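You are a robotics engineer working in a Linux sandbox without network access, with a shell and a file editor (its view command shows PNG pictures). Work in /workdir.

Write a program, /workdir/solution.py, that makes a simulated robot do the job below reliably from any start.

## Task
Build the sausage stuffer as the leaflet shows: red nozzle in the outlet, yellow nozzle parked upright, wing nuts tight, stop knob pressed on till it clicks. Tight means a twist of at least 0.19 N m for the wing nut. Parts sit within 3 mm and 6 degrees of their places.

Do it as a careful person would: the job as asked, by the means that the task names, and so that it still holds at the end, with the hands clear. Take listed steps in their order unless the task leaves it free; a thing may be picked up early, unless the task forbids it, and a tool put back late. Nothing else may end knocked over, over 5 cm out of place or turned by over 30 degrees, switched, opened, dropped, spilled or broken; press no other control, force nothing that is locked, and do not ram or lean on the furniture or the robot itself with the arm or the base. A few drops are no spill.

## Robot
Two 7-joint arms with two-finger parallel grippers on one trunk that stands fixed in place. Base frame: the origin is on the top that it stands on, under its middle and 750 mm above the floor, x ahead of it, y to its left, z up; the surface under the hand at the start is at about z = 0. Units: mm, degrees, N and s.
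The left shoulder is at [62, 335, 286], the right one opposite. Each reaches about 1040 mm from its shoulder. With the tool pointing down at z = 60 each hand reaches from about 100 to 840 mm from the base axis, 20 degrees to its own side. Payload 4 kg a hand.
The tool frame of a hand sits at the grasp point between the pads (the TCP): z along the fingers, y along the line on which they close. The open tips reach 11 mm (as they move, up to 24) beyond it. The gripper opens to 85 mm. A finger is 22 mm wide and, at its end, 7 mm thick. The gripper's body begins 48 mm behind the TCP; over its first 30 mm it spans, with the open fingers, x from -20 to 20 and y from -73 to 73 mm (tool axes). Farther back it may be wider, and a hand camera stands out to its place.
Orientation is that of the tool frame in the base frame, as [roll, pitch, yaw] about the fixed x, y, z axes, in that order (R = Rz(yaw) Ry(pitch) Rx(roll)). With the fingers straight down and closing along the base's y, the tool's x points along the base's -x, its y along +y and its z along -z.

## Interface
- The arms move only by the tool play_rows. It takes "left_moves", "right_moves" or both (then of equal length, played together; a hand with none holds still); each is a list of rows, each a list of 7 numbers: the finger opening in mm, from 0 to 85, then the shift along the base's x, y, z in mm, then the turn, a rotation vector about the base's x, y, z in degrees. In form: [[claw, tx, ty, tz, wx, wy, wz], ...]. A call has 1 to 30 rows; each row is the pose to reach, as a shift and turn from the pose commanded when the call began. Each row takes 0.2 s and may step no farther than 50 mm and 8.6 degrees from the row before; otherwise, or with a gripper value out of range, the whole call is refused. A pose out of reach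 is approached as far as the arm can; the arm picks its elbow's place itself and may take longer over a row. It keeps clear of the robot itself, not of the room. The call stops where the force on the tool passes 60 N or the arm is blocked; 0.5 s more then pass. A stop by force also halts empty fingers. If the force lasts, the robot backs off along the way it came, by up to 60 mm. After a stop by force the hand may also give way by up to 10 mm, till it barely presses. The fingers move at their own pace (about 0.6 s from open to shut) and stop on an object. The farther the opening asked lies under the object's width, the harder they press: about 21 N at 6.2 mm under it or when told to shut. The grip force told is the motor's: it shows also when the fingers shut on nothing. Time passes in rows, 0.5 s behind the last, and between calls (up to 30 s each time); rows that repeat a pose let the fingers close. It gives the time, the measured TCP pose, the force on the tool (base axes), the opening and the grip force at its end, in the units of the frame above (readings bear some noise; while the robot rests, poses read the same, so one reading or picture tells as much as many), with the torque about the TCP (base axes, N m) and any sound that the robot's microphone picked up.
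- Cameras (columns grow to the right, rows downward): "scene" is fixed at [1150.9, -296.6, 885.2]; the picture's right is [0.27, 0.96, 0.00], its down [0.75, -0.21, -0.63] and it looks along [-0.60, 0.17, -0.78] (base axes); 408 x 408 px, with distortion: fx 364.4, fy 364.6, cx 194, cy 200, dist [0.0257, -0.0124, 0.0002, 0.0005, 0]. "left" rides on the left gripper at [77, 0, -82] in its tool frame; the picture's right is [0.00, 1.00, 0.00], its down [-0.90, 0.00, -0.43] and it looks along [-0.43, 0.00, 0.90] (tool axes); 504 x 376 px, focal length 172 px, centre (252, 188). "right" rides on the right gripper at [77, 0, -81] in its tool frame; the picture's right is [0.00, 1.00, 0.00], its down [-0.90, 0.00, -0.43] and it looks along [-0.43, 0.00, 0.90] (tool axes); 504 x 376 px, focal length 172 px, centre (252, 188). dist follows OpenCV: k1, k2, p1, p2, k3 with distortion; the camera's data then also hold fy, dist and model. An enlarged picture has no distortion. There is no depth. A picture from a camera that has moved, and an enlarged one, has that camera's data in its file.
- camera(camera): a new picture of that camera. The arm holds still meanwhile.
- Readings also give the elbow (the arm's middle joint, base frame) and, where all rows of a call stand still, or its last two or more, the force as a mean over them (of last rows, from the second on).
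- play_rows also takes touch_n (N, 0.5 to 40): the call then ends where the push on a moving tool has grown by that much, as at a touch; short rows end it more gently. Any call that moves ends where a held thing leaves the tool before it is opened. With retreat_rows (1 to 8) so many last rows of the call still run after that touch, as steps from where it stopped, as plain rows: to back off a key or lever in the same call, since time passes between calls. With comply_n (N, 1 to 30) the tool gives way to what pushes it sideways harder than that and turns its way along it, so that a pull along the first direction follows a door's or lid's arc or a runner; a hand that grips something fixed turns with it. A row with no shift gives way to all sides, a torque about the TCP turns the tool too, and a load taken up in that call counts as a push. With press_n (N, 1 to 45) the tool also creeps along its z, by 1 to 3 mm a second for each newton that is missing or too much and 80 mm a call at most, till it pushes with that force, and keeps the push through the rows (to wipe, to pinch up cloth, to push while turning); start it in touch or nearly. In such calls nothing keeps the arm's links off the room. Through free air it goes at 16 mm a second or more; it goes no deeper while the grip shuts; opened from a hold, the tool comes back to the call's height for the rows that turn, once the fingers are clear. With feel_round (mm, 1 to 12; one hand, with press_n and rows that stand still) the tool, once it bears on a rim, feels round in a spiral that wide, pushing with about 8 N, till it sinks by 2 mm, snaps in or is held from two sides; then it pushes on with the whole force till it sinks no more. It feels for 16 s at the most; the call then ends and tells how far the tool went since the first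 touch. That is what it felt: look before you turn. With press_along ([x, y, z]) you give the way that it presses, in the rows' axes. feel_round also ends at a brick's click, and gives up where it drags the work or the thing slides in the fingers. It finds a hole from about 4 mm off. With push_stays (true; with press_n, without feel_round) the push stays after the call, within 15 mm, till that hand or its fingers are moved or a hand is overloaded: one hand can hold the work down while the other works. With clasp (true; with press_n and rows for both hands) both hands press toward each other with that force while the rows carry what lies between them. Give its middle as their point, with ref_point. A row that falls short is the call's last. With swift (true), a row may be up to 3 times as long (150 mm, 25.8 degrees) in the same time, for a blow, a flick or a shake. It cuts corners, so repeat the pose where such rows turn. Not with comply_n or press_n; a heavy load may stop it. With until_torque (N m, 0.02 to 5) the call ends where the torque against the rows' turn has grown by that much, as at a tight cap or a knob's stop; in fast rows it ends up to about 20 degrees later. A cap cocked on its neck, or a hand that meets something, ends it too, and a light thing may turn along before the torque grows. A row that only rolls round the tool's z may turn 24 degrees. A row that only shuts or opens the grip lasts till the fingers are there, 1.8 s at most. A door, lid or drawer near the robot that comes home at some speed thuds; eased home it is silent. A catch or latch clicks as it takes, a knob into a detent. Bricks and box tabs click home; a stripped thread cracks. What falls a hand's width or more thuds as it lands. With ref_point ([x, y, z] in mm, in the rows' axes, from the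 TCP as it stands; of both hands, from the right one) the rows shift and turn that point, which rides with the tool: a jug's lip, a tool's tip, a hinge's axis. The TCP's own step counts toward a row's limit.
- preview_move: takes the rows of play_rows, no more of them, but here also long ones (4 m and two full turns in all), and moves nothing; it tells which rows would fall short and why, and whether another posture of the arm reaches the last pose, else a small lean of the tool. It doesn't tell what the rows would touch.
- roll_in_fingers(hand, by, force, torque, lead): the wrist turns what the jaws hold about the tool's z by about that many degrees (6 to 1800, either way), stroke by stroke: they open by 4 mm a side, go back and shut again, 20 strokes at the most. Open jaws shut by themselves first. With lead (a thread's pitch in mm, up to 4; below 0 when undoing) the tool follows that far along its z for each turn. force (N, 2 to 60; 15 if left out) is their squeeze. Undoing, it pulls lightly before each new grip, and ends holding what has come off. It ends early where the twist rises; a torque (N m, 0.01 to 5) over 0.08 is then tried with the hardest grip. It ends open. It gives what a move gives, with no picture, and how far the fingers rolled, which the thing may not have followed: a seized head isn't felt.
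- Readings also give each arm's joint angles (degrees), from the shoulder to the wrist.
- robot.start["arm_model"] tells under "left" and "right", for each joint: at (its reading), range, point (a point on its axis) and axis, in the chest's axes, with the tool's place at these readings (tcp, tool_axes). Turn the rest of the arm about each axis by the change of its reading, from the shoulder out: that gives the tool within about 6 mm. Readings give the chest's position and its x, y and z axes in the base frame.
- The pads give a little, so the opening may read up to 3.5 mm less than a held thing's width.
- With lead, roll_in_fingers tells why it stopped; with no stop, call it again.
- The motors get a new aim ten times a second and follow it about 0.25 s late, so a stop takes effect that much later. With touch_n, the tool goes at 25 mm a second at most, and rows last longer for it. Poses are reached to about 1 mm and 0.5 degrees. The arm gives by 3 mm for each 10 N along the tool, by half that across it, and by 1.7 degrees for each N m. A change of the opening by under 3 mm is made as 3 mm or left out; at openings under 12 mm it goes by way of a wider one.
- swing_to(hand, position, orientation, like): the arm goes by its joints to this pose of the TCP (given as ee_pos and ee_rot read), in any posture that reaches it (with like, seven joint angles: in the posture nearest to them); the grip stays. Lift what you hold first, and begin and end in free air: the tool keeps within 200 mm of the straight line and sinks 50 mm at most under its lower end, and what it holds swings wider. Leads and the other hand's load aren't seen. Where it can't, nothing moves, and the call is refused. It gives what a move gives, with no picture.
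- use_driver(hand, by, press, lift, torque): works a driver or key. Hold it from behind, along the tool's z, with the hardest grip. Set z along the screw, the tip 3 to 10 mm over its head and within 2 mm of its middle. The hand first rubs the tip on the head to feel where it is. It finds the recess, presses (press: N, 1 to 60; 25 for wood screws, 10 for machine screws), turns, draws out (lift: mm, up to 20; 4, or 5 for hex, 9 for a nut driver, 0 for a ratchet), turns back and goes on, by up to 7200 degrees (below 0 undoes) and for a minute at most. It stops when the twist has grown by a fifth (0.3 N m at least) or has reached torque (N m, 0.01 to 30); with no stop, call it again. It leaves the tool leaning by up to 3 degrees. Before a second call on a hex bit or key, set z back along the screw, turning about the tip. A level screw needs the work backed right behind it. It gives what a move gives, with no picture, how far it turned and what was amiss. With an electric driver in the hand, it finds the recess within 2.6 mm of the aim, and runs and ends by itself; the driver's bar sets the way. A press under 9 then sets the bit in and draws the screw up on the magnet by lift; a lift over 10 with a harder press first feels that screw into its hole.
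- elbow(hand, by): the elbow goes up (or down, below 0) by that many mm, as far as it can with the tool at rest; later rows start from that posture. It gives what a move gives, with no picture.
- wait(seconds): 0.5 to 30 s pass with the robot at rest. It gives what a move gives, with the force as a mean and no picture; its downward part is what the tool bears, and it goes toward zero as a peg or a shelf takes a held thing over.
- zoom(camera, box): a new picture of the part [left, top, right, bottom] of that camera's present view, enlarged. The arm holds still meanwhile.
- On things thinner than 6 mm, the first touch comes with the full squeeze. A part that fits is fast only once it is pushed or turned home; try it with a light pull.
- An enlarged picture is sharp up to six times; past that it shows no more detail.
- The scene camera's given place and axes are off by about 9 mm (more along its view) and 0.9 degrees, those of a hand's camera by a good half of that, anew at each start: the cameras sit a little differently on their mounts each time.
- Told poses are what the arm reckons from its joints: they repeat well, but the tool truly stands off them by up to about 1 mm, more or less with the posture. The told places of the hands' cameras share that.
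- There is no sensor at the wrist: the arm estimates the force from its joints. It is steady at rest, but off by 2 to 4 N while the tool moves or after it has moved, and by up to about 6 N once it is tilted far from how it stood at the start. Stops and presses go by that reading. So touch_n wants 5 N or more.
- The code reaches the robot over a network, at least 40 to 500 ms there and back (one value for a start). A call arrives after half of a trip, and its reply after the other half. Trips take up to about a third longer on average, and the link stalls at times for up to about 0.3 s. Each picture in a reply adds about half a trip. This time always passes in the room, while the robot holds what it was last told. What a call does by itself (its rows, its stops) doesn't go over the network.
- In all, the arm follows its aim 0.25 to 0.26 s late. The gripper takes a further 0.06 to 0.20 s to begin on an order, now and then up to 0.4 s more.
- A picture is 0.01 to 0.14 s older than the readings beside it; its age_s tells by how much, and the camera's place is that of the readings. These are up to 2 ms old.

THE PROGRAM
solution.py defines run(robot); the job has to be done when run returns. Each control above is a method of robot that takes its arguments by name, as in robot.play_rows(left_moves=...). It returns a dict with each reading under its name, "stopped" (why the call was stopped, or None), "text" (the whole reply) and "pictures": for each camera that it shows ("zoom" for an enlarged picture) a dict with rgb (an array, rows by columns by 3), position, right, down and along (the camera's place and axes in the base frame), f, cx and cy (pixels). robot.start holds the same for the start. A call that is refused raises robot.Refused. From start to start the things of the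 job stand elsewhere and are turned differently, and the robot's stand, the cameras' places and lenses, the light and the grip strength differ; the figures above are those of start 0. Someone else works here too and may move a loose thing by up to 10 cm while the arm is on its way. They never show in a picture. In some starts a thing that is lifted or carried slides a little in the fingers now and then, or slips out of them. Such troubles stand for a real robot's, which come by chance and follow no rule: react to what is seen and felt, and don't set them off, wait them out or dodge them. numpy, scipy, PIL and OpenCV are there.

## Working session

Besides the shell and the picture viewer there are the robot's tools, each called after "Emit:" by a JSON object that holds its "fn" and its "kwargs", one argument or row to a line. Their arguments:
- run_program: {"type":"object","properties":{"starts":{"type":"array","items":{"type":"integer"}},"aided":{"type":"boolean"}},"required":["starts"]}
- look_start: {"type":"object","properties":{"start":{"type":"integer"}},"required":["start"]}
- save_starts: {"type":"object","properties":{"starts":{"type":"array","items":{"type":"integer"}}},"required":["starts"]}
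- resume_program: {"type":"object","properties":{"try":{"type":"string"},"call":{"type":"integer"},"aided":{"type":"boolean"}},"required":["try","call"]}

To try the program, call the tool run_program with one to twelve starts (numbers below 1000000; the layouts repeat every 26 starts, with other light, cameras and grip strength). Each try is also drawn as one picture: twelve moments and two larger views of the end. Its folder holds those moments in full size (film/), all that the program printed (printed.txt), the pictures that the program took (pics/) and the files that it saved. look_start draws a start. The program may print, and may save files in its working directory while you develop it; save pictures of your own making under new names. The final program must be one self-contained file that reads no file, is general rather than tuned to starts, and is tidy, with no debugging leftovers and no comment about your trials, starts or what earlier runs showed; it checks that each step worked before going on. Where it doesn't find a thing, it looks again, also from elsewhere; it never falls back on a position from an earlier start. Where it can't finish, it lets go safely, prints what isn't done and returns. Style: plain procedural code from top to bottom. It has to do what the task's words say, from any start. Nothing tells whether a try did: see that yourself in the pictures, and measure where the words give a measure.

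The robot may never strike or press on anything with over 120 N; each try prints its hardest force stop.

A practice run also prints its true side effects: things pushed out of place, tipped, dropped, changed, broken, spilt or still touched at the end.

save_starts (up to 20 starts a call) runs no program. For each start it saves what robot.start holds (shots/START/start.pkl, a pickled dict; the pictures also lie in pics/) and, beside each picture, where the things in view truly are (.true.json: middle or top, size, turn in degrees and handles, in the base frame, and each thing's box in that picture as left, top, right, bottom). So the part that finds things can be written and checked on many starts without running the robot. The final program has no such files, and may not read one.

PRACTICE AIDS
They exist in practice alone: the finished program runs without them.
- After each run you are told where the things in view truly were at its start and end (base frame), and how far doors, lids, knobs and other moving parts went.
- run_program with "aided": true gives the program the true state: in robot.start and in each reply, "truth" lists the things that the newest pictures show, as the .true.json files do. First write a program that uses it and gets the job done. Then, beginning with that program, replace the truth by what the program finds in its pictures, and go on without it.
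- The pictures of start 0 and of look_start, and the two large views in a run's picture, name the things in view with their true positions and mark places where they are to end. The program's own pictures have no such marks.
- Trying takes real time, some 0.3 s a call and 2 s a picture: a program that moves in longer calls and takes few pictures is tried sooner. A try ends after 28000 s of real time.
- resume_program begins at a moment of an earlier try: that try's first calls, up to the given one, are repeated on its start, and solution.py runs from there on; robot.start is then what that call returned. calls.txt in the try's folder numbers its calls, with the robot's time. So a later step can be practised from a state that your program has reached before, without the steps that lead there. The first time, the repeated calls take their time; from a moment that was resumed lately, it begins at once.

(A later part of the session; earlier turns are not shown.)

Emit:
{"fn": "run_program", "kwargs": {
  "starts": [561,564,566,567,569,570,571,579]
}}

```text
start 561: the program ran to its end; ended at 1054 s after 460 calls; force stops 0; side effects: none; picture: runs/044_start561/film.png
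truly, at the start (base frame, mm): barrel gasket middle [755.0, -224.0, 23.0], turned 135.0 degrees; stuffer barrel middle [568.0, -146.0, 72.0], turned 41.0 degrees; stuffer piston middle [702.0, -330.0, 104.0], turned 47.0 degrees; gear head middle [212.0, 189.0, 38.0], turned -101.0 degrees; thick washer middle [668.0, 39.0, 22.0], turned 135.0 degrees; thick washer middle [629.0, 78.0, 22.0], turned 135.0 degrees; stuffer crank middle [732.0, -66.0, 25.0], turned 135.0 degrees; wide nozzle middle [338.0, 348.0, 34.0], turned 169.0 degrees; thin nozzle middle [414.0, 217.0, 70.0], turned 112.0 degrees; nozzle fork middle [503.0, 204.0, 47.0], turned 135.0 degrees; wing nut middle [358.0, 118.0, 23.0], turned 170.0 degrees; wing nut middle [658.0, 141.0, 11.0], turned -85.0 degrees; stop knob middle [653.0, -172.0, 26.0], turned -31.0 degrees; sausage stuffer leaflet middle [428.0, -310.0, 133.0], turned 129.0 degrees; stuffer bed middle [445.0, 22.0, 113.0], turned 135.0 degrees; stuffer board middle [484.0, 46.0, 16.0], turned 135.0 degrees
truly, at the end (base frame, mm): barrel gasket middle [460.0, 7.0, 65.0], turned -136.0 degrees; stuffer barrel middle [459.0, 7.0, 128.0], turned 65.0 degrees; stuffer piston middle [459.0, 8.0, 167.0], turned 90.0 degrees; gear head middle [473.0, -7.0, 208.0], turned 135.0 degrees; thick washer middle [412.0, -39.0, 200.0], turned 37.0 degrees; thick washer middle [506.0, 55.0, 200.0], turned -119.0 degrees; stuffer crank middle [529.0, -62.0, 180.0], turned 135.0 degrees; wide nozzle middle [376.0, 90.0, 46.0], turned -126.0 degrees; thin nozzle middle [451.0, 101.0, 84.0], turned 149.0 degrees; nozzle fork middle [394.0, 74.0, 61.0], turned -45.0 degrees; wing nut middle [413.0, -39.0, 212.0], turned -57.0 degrees; wing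 nut middle [506.0, 54.0, 212.0], turned -71.0 degrees; stop knob middle [459.0, 8.0, 261.0], turned -74.0 degrees; sausage stuffer leaflet middle [428.0, -310.0, 133.0], turned 129.0 degrees

start 564: the program ran to its end; ended at 1017 s after 478 calls; force stops 0; side effects: none; picture: runs/044_start564/film.png
truly, at the start (base frame, mm): barrel gasket middle [719.0, -259.0, 23.0], turned 135.0 degrees; stuffer barrel middle [520.0, -119.0, 72.0], turned -153.0 degrees; stuffer piston middle [785.0, -178.0, 104.0], turned -58.0 degrees; gear head middle [225.0, 191.0, 38.0], turned -60.0 degrees; thick washer middle [633.0, 4.0, 22.0], turned 135.0 degrees; thick washer middle [594.0, 43.0, 22.0], turned 135.0 degrees; stuffer crank middle [696.0, -102.0, 25.0], turned 135.0 degrees; wide nozzle middle [302.0, 313.0, 34.0], turned 169.0 degrees; thin nozzle middle [506.0, 105.0, 70.0], turned -175.0 degrees; nozzle fork middle [468.0, 169.0, 47.0], turned 135.0 degrees; wing nut middle [262.0, 6.0, 23.0], turned 43.0 degrees; wing nut middle [476.0, -217.0, 23.0], turned -160.0 degrees; stop knob middle [609.0, 131.0, 14.0], turned 21.0 degrees; stuffer bed middle [409.0, -13.0, 113.0], turned 135.0 degrees; sausage stuffer leaflet middle [399.0, -344.0, 133.0], turned 134.0 degrees; stuffer board middle [449.0, 11.0, 16.0], turned 135.0 degrees
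truly, at the end (base frame, mm): barrel gasket middle [423.0, -28.0, 65.0], turned 40.0 degrees; stuffer barrel middle [424.0, -28.0, 128.0], turned -132.0 degrees; stuffer piston middle [423.0, -28.0, 167.0], turned -20.0 degrees; gear head middle [438.0, -43.0, 208.0], turned 135.0 degrees; thick washer middle [377.0, -76.0, 200.0], turned -154.0 degrees; thick washer middle [470.0, 18.0, 200.0], turned 162.0 degrees; stuffer crank middle [494.0, -98.0, 180.0], turned 135.0 degrees; wide nozzle middle [341.0, 54.0, 46.0], turned -123.0 degrees; thin nozzle middle [415.0, 64.0, 84.0], turned -108.0 degrees; nozzle fork middle [358.0, 38.0, 61.0], turned 135.0 degrees; wing nut middle [377.0, -75.0, 212.0], turned 8.0 degrees; wing nut middle [471.0, 18.0, 212.0], turned -4.0 degrees; stop knob middle [423.0, -28.0, 261.0], turned -54.0 degrees; sausage stuffer leaflet middle [399.0, -344.0, 133.0], turned 134.0 degrees
head: it slipped out of the fingers
fork: it slipped out of the fingers

start 566: the program ran to its end; ended at 959 s after 486 calls; force stops 0; side effects: none; picture: runs/044_start566/film.png
truly, at the start (base frame, mm): barrel gasket middle [755.0, -295.0, 23.0], turned 135.0 degrees; stuffer barrel middle [656.0, -227.0, 72.0], turned 168.0 degrees; stuffer piston middle [661.0, -371.0, 104.0], turned 135.0 degrees; gear head middle [166.0, 153.0, 38.0], turned -153.0 degrees; thick washer middle [668.0, -32.0, 22.0], turned 135.0 degrees; thick washer middle [629.0, 7.0, 22.0], turned 135.0 degrees; stuffer crank middle [732.0, -137.0, 25.0], turned 135.0 degrees; wide nozzle middle [338.0, 278.0, 34.0], turned 169.0 degrees; thin nozzle middle [292.0, 64.0, 70.0], turned 17.0 degrees; nozzle fork middle [503.0, 133.0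, 47.0], turned 135.0 degrees; wing nut middle [539.0, 83.0, 23.0], turned 36.0 degrees; wing nut middle [318.0, 122.0, 23.0], turned 131.0 degrees; stop knob middle [506.0, -247.0, 26.0], turned -13.0 degrees; sausage stuffer leaflet middle [438.0, -396.0, 133.0], turned 133.0 degrees; stuffer bed middle [445.0, -49.0, 113.0], turned 135.0 degrees; stuffer board middle [484.0, -25.0, 16.0], turned 135.0 degrees
truly, at the end (base frame, mm): barrel gasket middle [460.0, -64.0, 65.0], turned -135.0 degrees; stuffer barrel middle [459.0, -64.0, 128.0], turned -164.0 degrees; stuffer piston middle [459.0, -64.0, 167.0], turned 174.0 degrees; gear head middle [473.0, -78.0, 208.0], turned 135.0 degrees; thick washer middle [412.0, -110.0, 200.0], turned -164.0 degrees; thick washer middle [506.0, -17.0, 200.0], turned 120.0 degrees; stuffer crank middle [529.0, -134.0, 180.0], turned 134.0 degrees; wide nozzle middle [377.0, 20.0, 46.0], turned -60.0 degrees; thin nozzle middle [451.0, 30.0, 84.0], turned 62.0 degrees; nozzle fork middle [394.0, 3.0, 61.0], turned 135.0 degrees; wing nut middle [506.0, -17.0, 212.0], turned 5.0 degrees; wing nut middle [413.0, -110.0, 212.0], turned 166.0 degrees; stop knob middle [459.0, -64.0, 261.0], turned -21.0 degrees; sausage stuffer leaflet middle [438.0, -396.0, 133.0], turned 133.0 degrees
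fork: it slipped out of the fingers

start 567: the program ran to its end; ended at 1134 s after 481 calls; force stops 0; side effects: none; picture: runs/044_start567/film.png
truly, at the start (base frame, mm): barrel gasket middle [755.0, -224.0, 23.0], turned 135.0 degrees; stuffer barrel middle [573.0, -68.0, 72.0], turned -32.0 degrees; stuffer piston middle [660.0, -263.0, 104.0], turned -139.0 degrees; gear head middle [221.0, 101.0, 38.0], turned -48.0 degrees; thick washer middle [668.0, 39.0, 22.0], turned 135.0 degrees; thick washer middle [629.0, 78.0, 22.0], turned 135.0 degrees; stuffer crank middle [732.0, -66.0, 25.0], turned 135.0 degrees; wide nozzle middle [338.0, 348.0, 34.0], turned 168.0 degrees; thin nozzle middle [441.0, 204.0, 70.0], turned 16.0 degrees; nozzle fork middle [503.0, 204.0, 47.0], turned 135.0 degrees; wing nut middle [626.0, 181.0, 11.0], turned -19.0 degrees; wing nut middle [312.0, 191.0, 23.0], turned -134.0 degrees; stop knob middle [793.0, -135.0, 26.0], turned -102.0 degrees; sausage stuffer leaflet middle [440.0, -332.0, 133.0], turned 132.0 degrees; stuffer bed middle [445.0, 22.0, 113.0], turned 135.0 degrees; stuffer board middle [484.0, 46.0, 16.0], turned 135.0 degrees
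truly, at the end (base frame, mm): barrel gasket middle [459.0, 8.0, 65.0], turned 97.0 degrees; stuffer barrel middle [460.0, 7.0, 128.0], turned -14.0 degrees; stuffer piston middle [459.0, 6.0, 167.0], turned -97.0 degrees; gear head middle [473.0, -7.0, 208.0], turned 135.0 degrees; thick washer middle [412.0, -40.0, 200.0], turned 37.0 degrees; thick washer middle [505.0, 54.0, 200.0], turned -158.0 degrees; stuffer crank middle [529.0, -63.0, 180.0], turned 134.0 degrees; wide nozzle middle [377.0, 90.0, 46.0], turned -121.0 degrees; thin nozzle middle [451.0, 101.0, 84.0], turned 50.0 degrees; nozzle fork middle [393.0, 73.0, 61.0], turned -45.0 degrees; wing nut middle [506.0, 54.0, 212.0], turned -81.0 degrees; wing nut middle [413.0, -39.0, 212.0], turned -171.0 degrees; stop knob middle [459.0, 6.0, 261.0], turned -107.0 degrees; sausage stuffer leaflet middle [440.0, -332.0, 133.0], turned 132.0 degrees
knob: it is not where it was seen

start 569: the program ran to its end; ended at 1071 s after 536 calls; force stops 0; side effects: none; picture: runs/044_start569/film.png
truly, at the start (base frame, mm): barrel gasket middle [719.0, -260.0, 23.0], turned 135.0 degrees; stuffer barrel middle [597.0, -197.0, 72.0], turned 7.0 degrees; stuffer piston middle [626.0, -336.0, 104.0], turned 135.0 degrees; gear head middle [223.0, 107.0, 38.0], turned 45.0 degrees; thick washer middle [633.0, 4.0, 22.0], turned 135.0 degrees; thick washer middle [594.0, 42.0, 22.0], turned 135.0 degrees; stuffer crank middle [696.0, -102.0, 25.0], turned 135.0 degrees; wide nozzle middle [302.0, 313.0, 34.0], turned 169.0 degrees; thin nozzle middle [371.0, 322.0, 70.0], turned -118.0 degrees; nozzle fork middle [468.0, 168.0, 47.0], turned 135.0 degrees; wing nut middle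 [479.0, -138.0, 23.0], turned 64.0 degrees; wing nut middle [361.0, 158.0, 23.0], turned 178.0 degrees; stop knob middle [586.0, 148.0, 14.0], turned 11.0 degrees; sausage stuffer leaflet middle [415.0, -379.0, 133.0], turned 129.0 degrees; stuffer bed middle [409.0, -13.0, 113.0], turned 135.0 degrees; stuffer board middle [449.0, 11.0, 16.0], turned 135.0 degrees
truly, at the end (base frame, mm): barrel gasket middle [424.0, -28.0, 65.0], turned -26.0 degrees; stuffer barrel middle [424.0, -28.0, 128.0], turned 34.0 degrees; stuffer piston middle [424.0, -28.0, 167.0], turned -175.0 degrees; gear head middle [438.0, -42.0, 208.0], turned 135.0 degrees; thick washer middle [377.0, -75.0, 200.0], turned -161.0 degrees; thick washer middle [470.0, 18.0, 200.0], turned 122.0 degrees; stuffer crank middle [494.0, -98.0, 180.0], turned 135.0 degrees; wide nozzle middle [341.0, 54.0, 46.0], turned -125.0 degrees; thin nozzle middle [415.0, 66.0, 84.0], turned -25.0 degrees; nozzle fork middle [358.0, 38.0, 61.0], turned 135.0 degrees; wing nut middle [377.0, -75.0, 212.0], turned -178.0 degrees; wing nut middle [471.0, 18.0, 212.0], turned -180.0 degrees; stop knob middle [424.0, -28.0, 261.0], turned -76.0 degrees; sausage stuffer leaflet middle [415.0, -379.0, 133.0], turned 129.0 degrees
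gasket: it slipped out of the fingers
gasket: it slipped out of the fingers
gasket: it slipped out of the fingers

start 570: the program ran to its end; ended at 1305 s after 580 calls; force stops 0; side effects: none; picture: runs/044_start570/film.png
truly, at the start (base frame, mm): barrel gasket middle [755.0, -365.0, 23.0], turned 135.0 degrees; stuffer barrel middle [543.0, -270.0, 72.0], turned 117.0 degrees; stuffer piston middle [715.0, -473.0, 104.0], turned -25.0 degrees; gear head middle [254.0, -19.0, 38.0], turned 41.0 degrees; thick washer middle [668.0, -102.0, 22.0], turned 135.0 degrees; thick washer middle [629.0, -63.0, 22.0], turned 135.0 degrees; stuffer crank middle [732.0, -208.0, 25.0], turned 135.0 degrees; wide nozzle middle [338.0, 207.0, 34.0], turned 169.0 degrees; thin nozzle middle [395.0, 50.0, 70.0], turned -165.0 degrees; nozzle fork middle [503.0, 63.0, 47.0], turned 135.0 degrees; wing nut middle [529.0, 126.0, 11.0], turned -5.0 degrees; wing nut middle [582.0, -40.0, 23.0], turned -84.0 degrees; stop knob middle [784.0, -278.0, 26.0], turned -44.0 degrees; sausage stuffer leaflet middle [431.0, -466.0, 133.0], turned 136.0 degrees; stuffer bed middle [445.0, -119.0, 113.0], turned 135.0 degrees; stuffer board middle [484.0, -95.0, 16.0], turned 135.0 degrees
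truly, at the end (base frame, mm): barrel gasket middle [460.0, -135.0, 65.0], turned -134.0 degrees; stuffer barrel middle [459.0, -134.0, 128.0], turned 145.0 degrees; stuffer piston middle [458.0, -134.0, 167.0], turned 11.0 degrees; gear head middle [473.0, -148.0, 208.0], turned 135.0 degrees; thick washer middle [411.0, -180.0, 200.0], turned -159.0 degrees; thick washer middle [505.0, -87.0, 200.0], turned -167.0 degrees; stuffer crank middle [528.0, -204.0, 180.0], turned 135.0 degrees; wide nozzle middle [376.0, -51.0, 46.0], turned -42.0 degrees; thin nozzle middle [451.0, -41.0, 84.0], turned -134.0 degrees; nozzle fork middle [393.0, -68.0, 61.0], turned 135.0 degrees; wing nut middle [412.0, -181.0, 212.0], turned 23.0 degrees; wing nut middle [506.0, -88.0, 212.0], turned -46.0 degrees; stop knob middle [458.0, -134.0, 261.0], turned -48.0 degrees; sausage stuffer leaflet middle [431.0, -466.0, 133.0], turned 136.0 degrees
head: it slipped out of the fingers
nut 2: it slipped out of the fingers
knob: it slipped out of the fingers
crank: it is not where it was seen
crank: it slipped out of the fingers

start 571: the program ran to its end; ended at 927 s after 456 calls; force stops 0; side effects: none; picture: runs/044_start571/film.png
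truly, at the start (base frame, mm): barrel gasket middle [755.0, -295.0, 23.0], turned 135.0 degrees; stuffer barrel middle [576.0, -208.0, 72.0], turned 154.0 degrees; stuffer piston middle [661.0, -371.0, 104.0], turned 135.0 degrees; gear head middle [142.0, 143.0, 38.0], turned 49.0 degrees; thick washer middle [668.0, -32.0, 22.0], turned 135.0 degrees; thick washer middle [629.0, 7.0, 22.0], turned 135.0 degrees; stuffer crank middle [732.0, -137.0, 25.0], turned 135.0 degrees; wide nozzle middle [338.0, 278.0, 34.0], turned 168.0 degrees; thin nozzle middle [314.0, 212.0, 70.0], turned 65.0 degrees; nozzle fork middle [503.0, 133.0, 47.0], turned 135.0 degrees; wing nut middle [464.0, -189.0, 23.0], turned 1.0 degrees; wing nut middle [359.0, -131.0, 23.0], turned 22.0 degrees; stop knob middle [350.0, 18.0, 26.0], turned -8.0 degrees; stuffer bed middle [445.0, -49.0, 113.0], turned 135.0 degrees; sausage stuffer leaflet middle [430.0, -419.0, 133.0], turned 134.0 degrees; stuffer board middle [484.0, -25.0, 16.0], turned 135.0 degrees
truly, at the end (base frame, mm): barrel gasket middle [458.0, -63.0, 65.0], turned 114.0 degrees; stuffer barrel middle [459.0, -63.0, 128.0], turned 164.0 degrees; stuffer piston middle [459.0, -64.0, 167.0], turned 165.0 degrees; gear head middle [473.0, -77.0, 208.0], turned 135.0 degrees; thick washer middle [412.0, -109.0, 200.0], turned -153.0 degrees; thick washer middle [506.0, -16.0, 200.0], turned 141.0 degrees; stuffer crank middle [529.0, -132.0, 180.0], turned 135.0 degrees; wide nozzle middle [377.0, 20.0, 46.0], turned -33.0 degrees; thin nozzle middle [452.0, 30.0, 84.0], turned 129.0 degrees; nozzle fork middle [394.0, 3.0, 61.0], turned 135.0 degrees; wing nut middle [506.0, -17.0, 212.0], turned 143.0 degrees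; wing nut middle [413.0, -110.0, 212.0], turned 32.0 degrees; stop knob middle [459.0, -64.0, 261.0], turned -88.0 degrees; sausage stuffer leaflet middle [430.0, -419.0, 133.0], turned 134.0 degrees

start 579: the program ran to its end; ended at 974 s after 516 calls; force stops 0; side effects: none; picture: runs/044_start579/film.png
truly, at the start (base frame, mm): barrel gasket middle [790.0, -330.0, 23.0], turned 135.0 degrees; stuffer barrel middle [678.0, -283.0, 72.0], turned 65.0 degrees; stuffer piston middle [697.0, -406.0, 104.0], turned 135.0 degrees; gear head middle [214.0, 93.0, 38.0], turned 74.0 degrees; thick washer middle [704.0, -67.0, 22.0], turned 135.0 degrees; thick washer middle [665.0, -28.0, 22.0], turned 135.0 degrees; stuffer crank middle [767.0, -172.0, 25.0], turned 135.0 degrees; wide nozzle middle [373.0, 242.0, 34.0], turned 169.0 degrees; thin nozzle middle [425.0, 117.0, 70.0], turned -4.0 degrees; nozzle fork middle [539.0, 98.0, 47.0], turned 135.0 degrees; wing nut middle [533.0, -211.0, 23.0], turned -4.0 degrees; wing nut middle [320.0, -49.0, 23.0], turned -101.0 degrees; stop knob middle [572.0, 18.0, 26.0], turned 7.0 degrees; sausage stuffer leaflet middle [451.0, -441.0, 133.0], turned 134.0 degrees; stuffer bed middle [480.0, -84.0, 113.0], turned 135.0 degrees; stuffer board middle [520.0, -60.0, 16.0], turned 135.0 degrees
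truly, at the end (base frame, mm): barrel gasket middle [495.0, -99.0, 65.0], turned -135.0 degrees; stuffer barrel middle [495.0, -98.0, 128.0], turned 93.0 degrees; stuffer piston middle [495.0, -98.0, 167.0], turned 170.0 degrees; gear head middle [509.0, -112.0, 208.0], turned 135.0 degrees; thick washer middle [448.0, -146.0, 200.0], turned -172.0 degrees; thick washer middle [542.0, -51.0, 200.0], turned 126.0 degrees; stuffer crank middle [565.0, -168.0, 180.0], turned 135.0 degrees; wide nozzle middle [412.0, -16.0, 46.0], turned -26.0 degrees; thin nozzle middle [486.0, -6.0, 84.0], turned 39.0 degrees; nozzle fork middle [429.0, -33.0, 61.0], turned 135.0 degrees; wing nut middle [448.0, -145.0, 212.0], turned -168.0 degrees; wing nut middle [542.0, -52.0, 212.0], turned -27.0 degrees; stop knob middle [495.0, -98.0, 261.0], turned 2.0 degrees; sausage stuffer leaflet middle [451.0, -441.0, 133.0], turned 134.0 degrees
nut 1: it slipped out of the fingers
```

```bash
cd /workdir && md5sum solution.py final_043.py runs/043_start521/solution.py runs/044_start579/solution.py && python3 lint.py solution.py && grep -c "# dev" solution.py; for d in runs/043_start* runs/044_start*; do echo "$(basename $d): slips $(grep -c 'slipped' $d/printed.txt), moved $(grep -c 'not where' $d/printed.txt), unfinished $(grep -c 'Stopped\|not clear\|no click\|do not get tight' $d/printed.txt)"; done; cat runs/043_start*/printed.txt runs/044_start*/printed.txt | sort | uniq -c
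```

```text
d1d2d0b82ddd492dc56da0bba686c1ec  solution.py
d1d2d0b82ddd492dc56da0bba686c1ec  final_043.py
d1d2d0b82ddd492dc56da0bba686c1ec  runs/043_start521/solution.py
d1d2d0b82ddd492dc56da0bba686c1ec  runs/044_start579/solution.py
long []
prints ['print(f"{what}: {trouble}")', 'print("The knob sits in its place, but no click was heard.")', 'print(f"Stopped: {trouble}. Not done: {\', \'.join(to_do)}.")', 'print(f"The hands are not clear: {trouble}.")']
[]
0
043_start521: slips 0, moved 0, unfinished 0
043_start525: slips 0, moved 1, unfinished 0
043_start528: slips 0, moved 0, unfinished 0
043_start529: slips 0, moved 0, unfinished 0
043_start531: slips 2, moved 0, unfinished 0
043_start534: slips 1, moved 1, unfinished 0
043_start536: slips 0, moved 0, unfinished 0
043_start539: slips 0, moved 0, unfinished 0
044_start561: slips 0, moved 0, unfinished 0
044_start564: slips 2, moved 0, unfinished 0
044_start566: slips 1, moved 0, unfinished 0
044_start567: slips 0, moved 1, unfinished 0
044_start569: slips 3, moved 0, unfinished 0
044_start570: slips 4, moved 1, unfinished 0
044_start571: slips 0, moved 0, unfinished 0
044_start579: slips 1, moved 0, unfinished 0
      1 crank: it is not where it was seen
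      1 crank: it slipped out of the fingers
      2 fork: it slipped out of the fingers
      1 fork: it stopped 3 mm short of its place
      4 gasket: it slipped out of the fingers
      2 head: it slipped out of the fingers
      1 knob: it is not where it was seen
      1 knob: it slipped out of the fingers
      2 nut 1: it is not where it was seen
      1 nut 1: it slipped out of the fingers
      3 nut 2: it slipped out of the fingers
```

View /workdir/runs/044_start570/film.png

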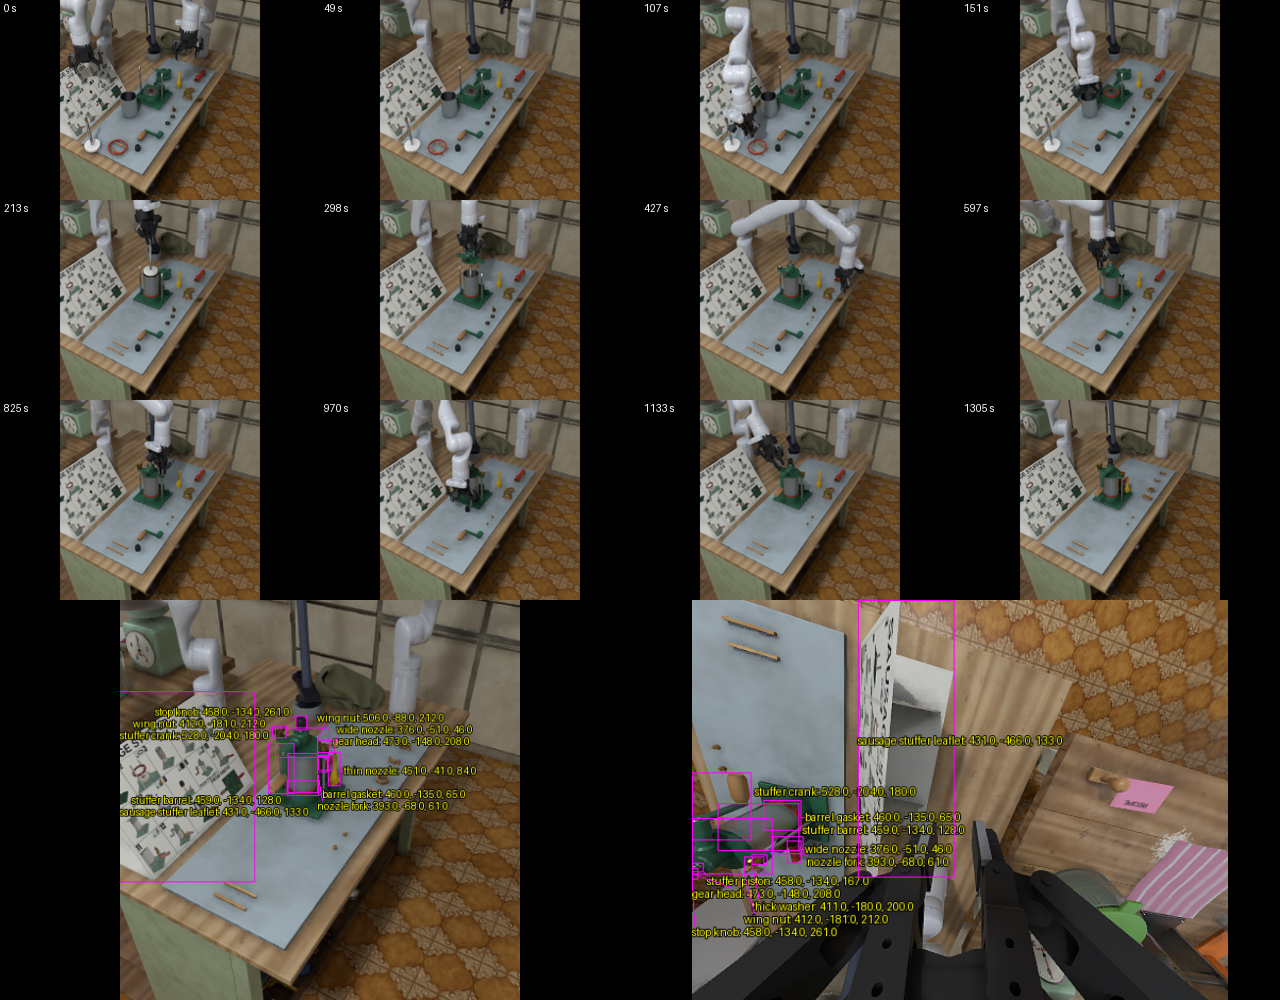

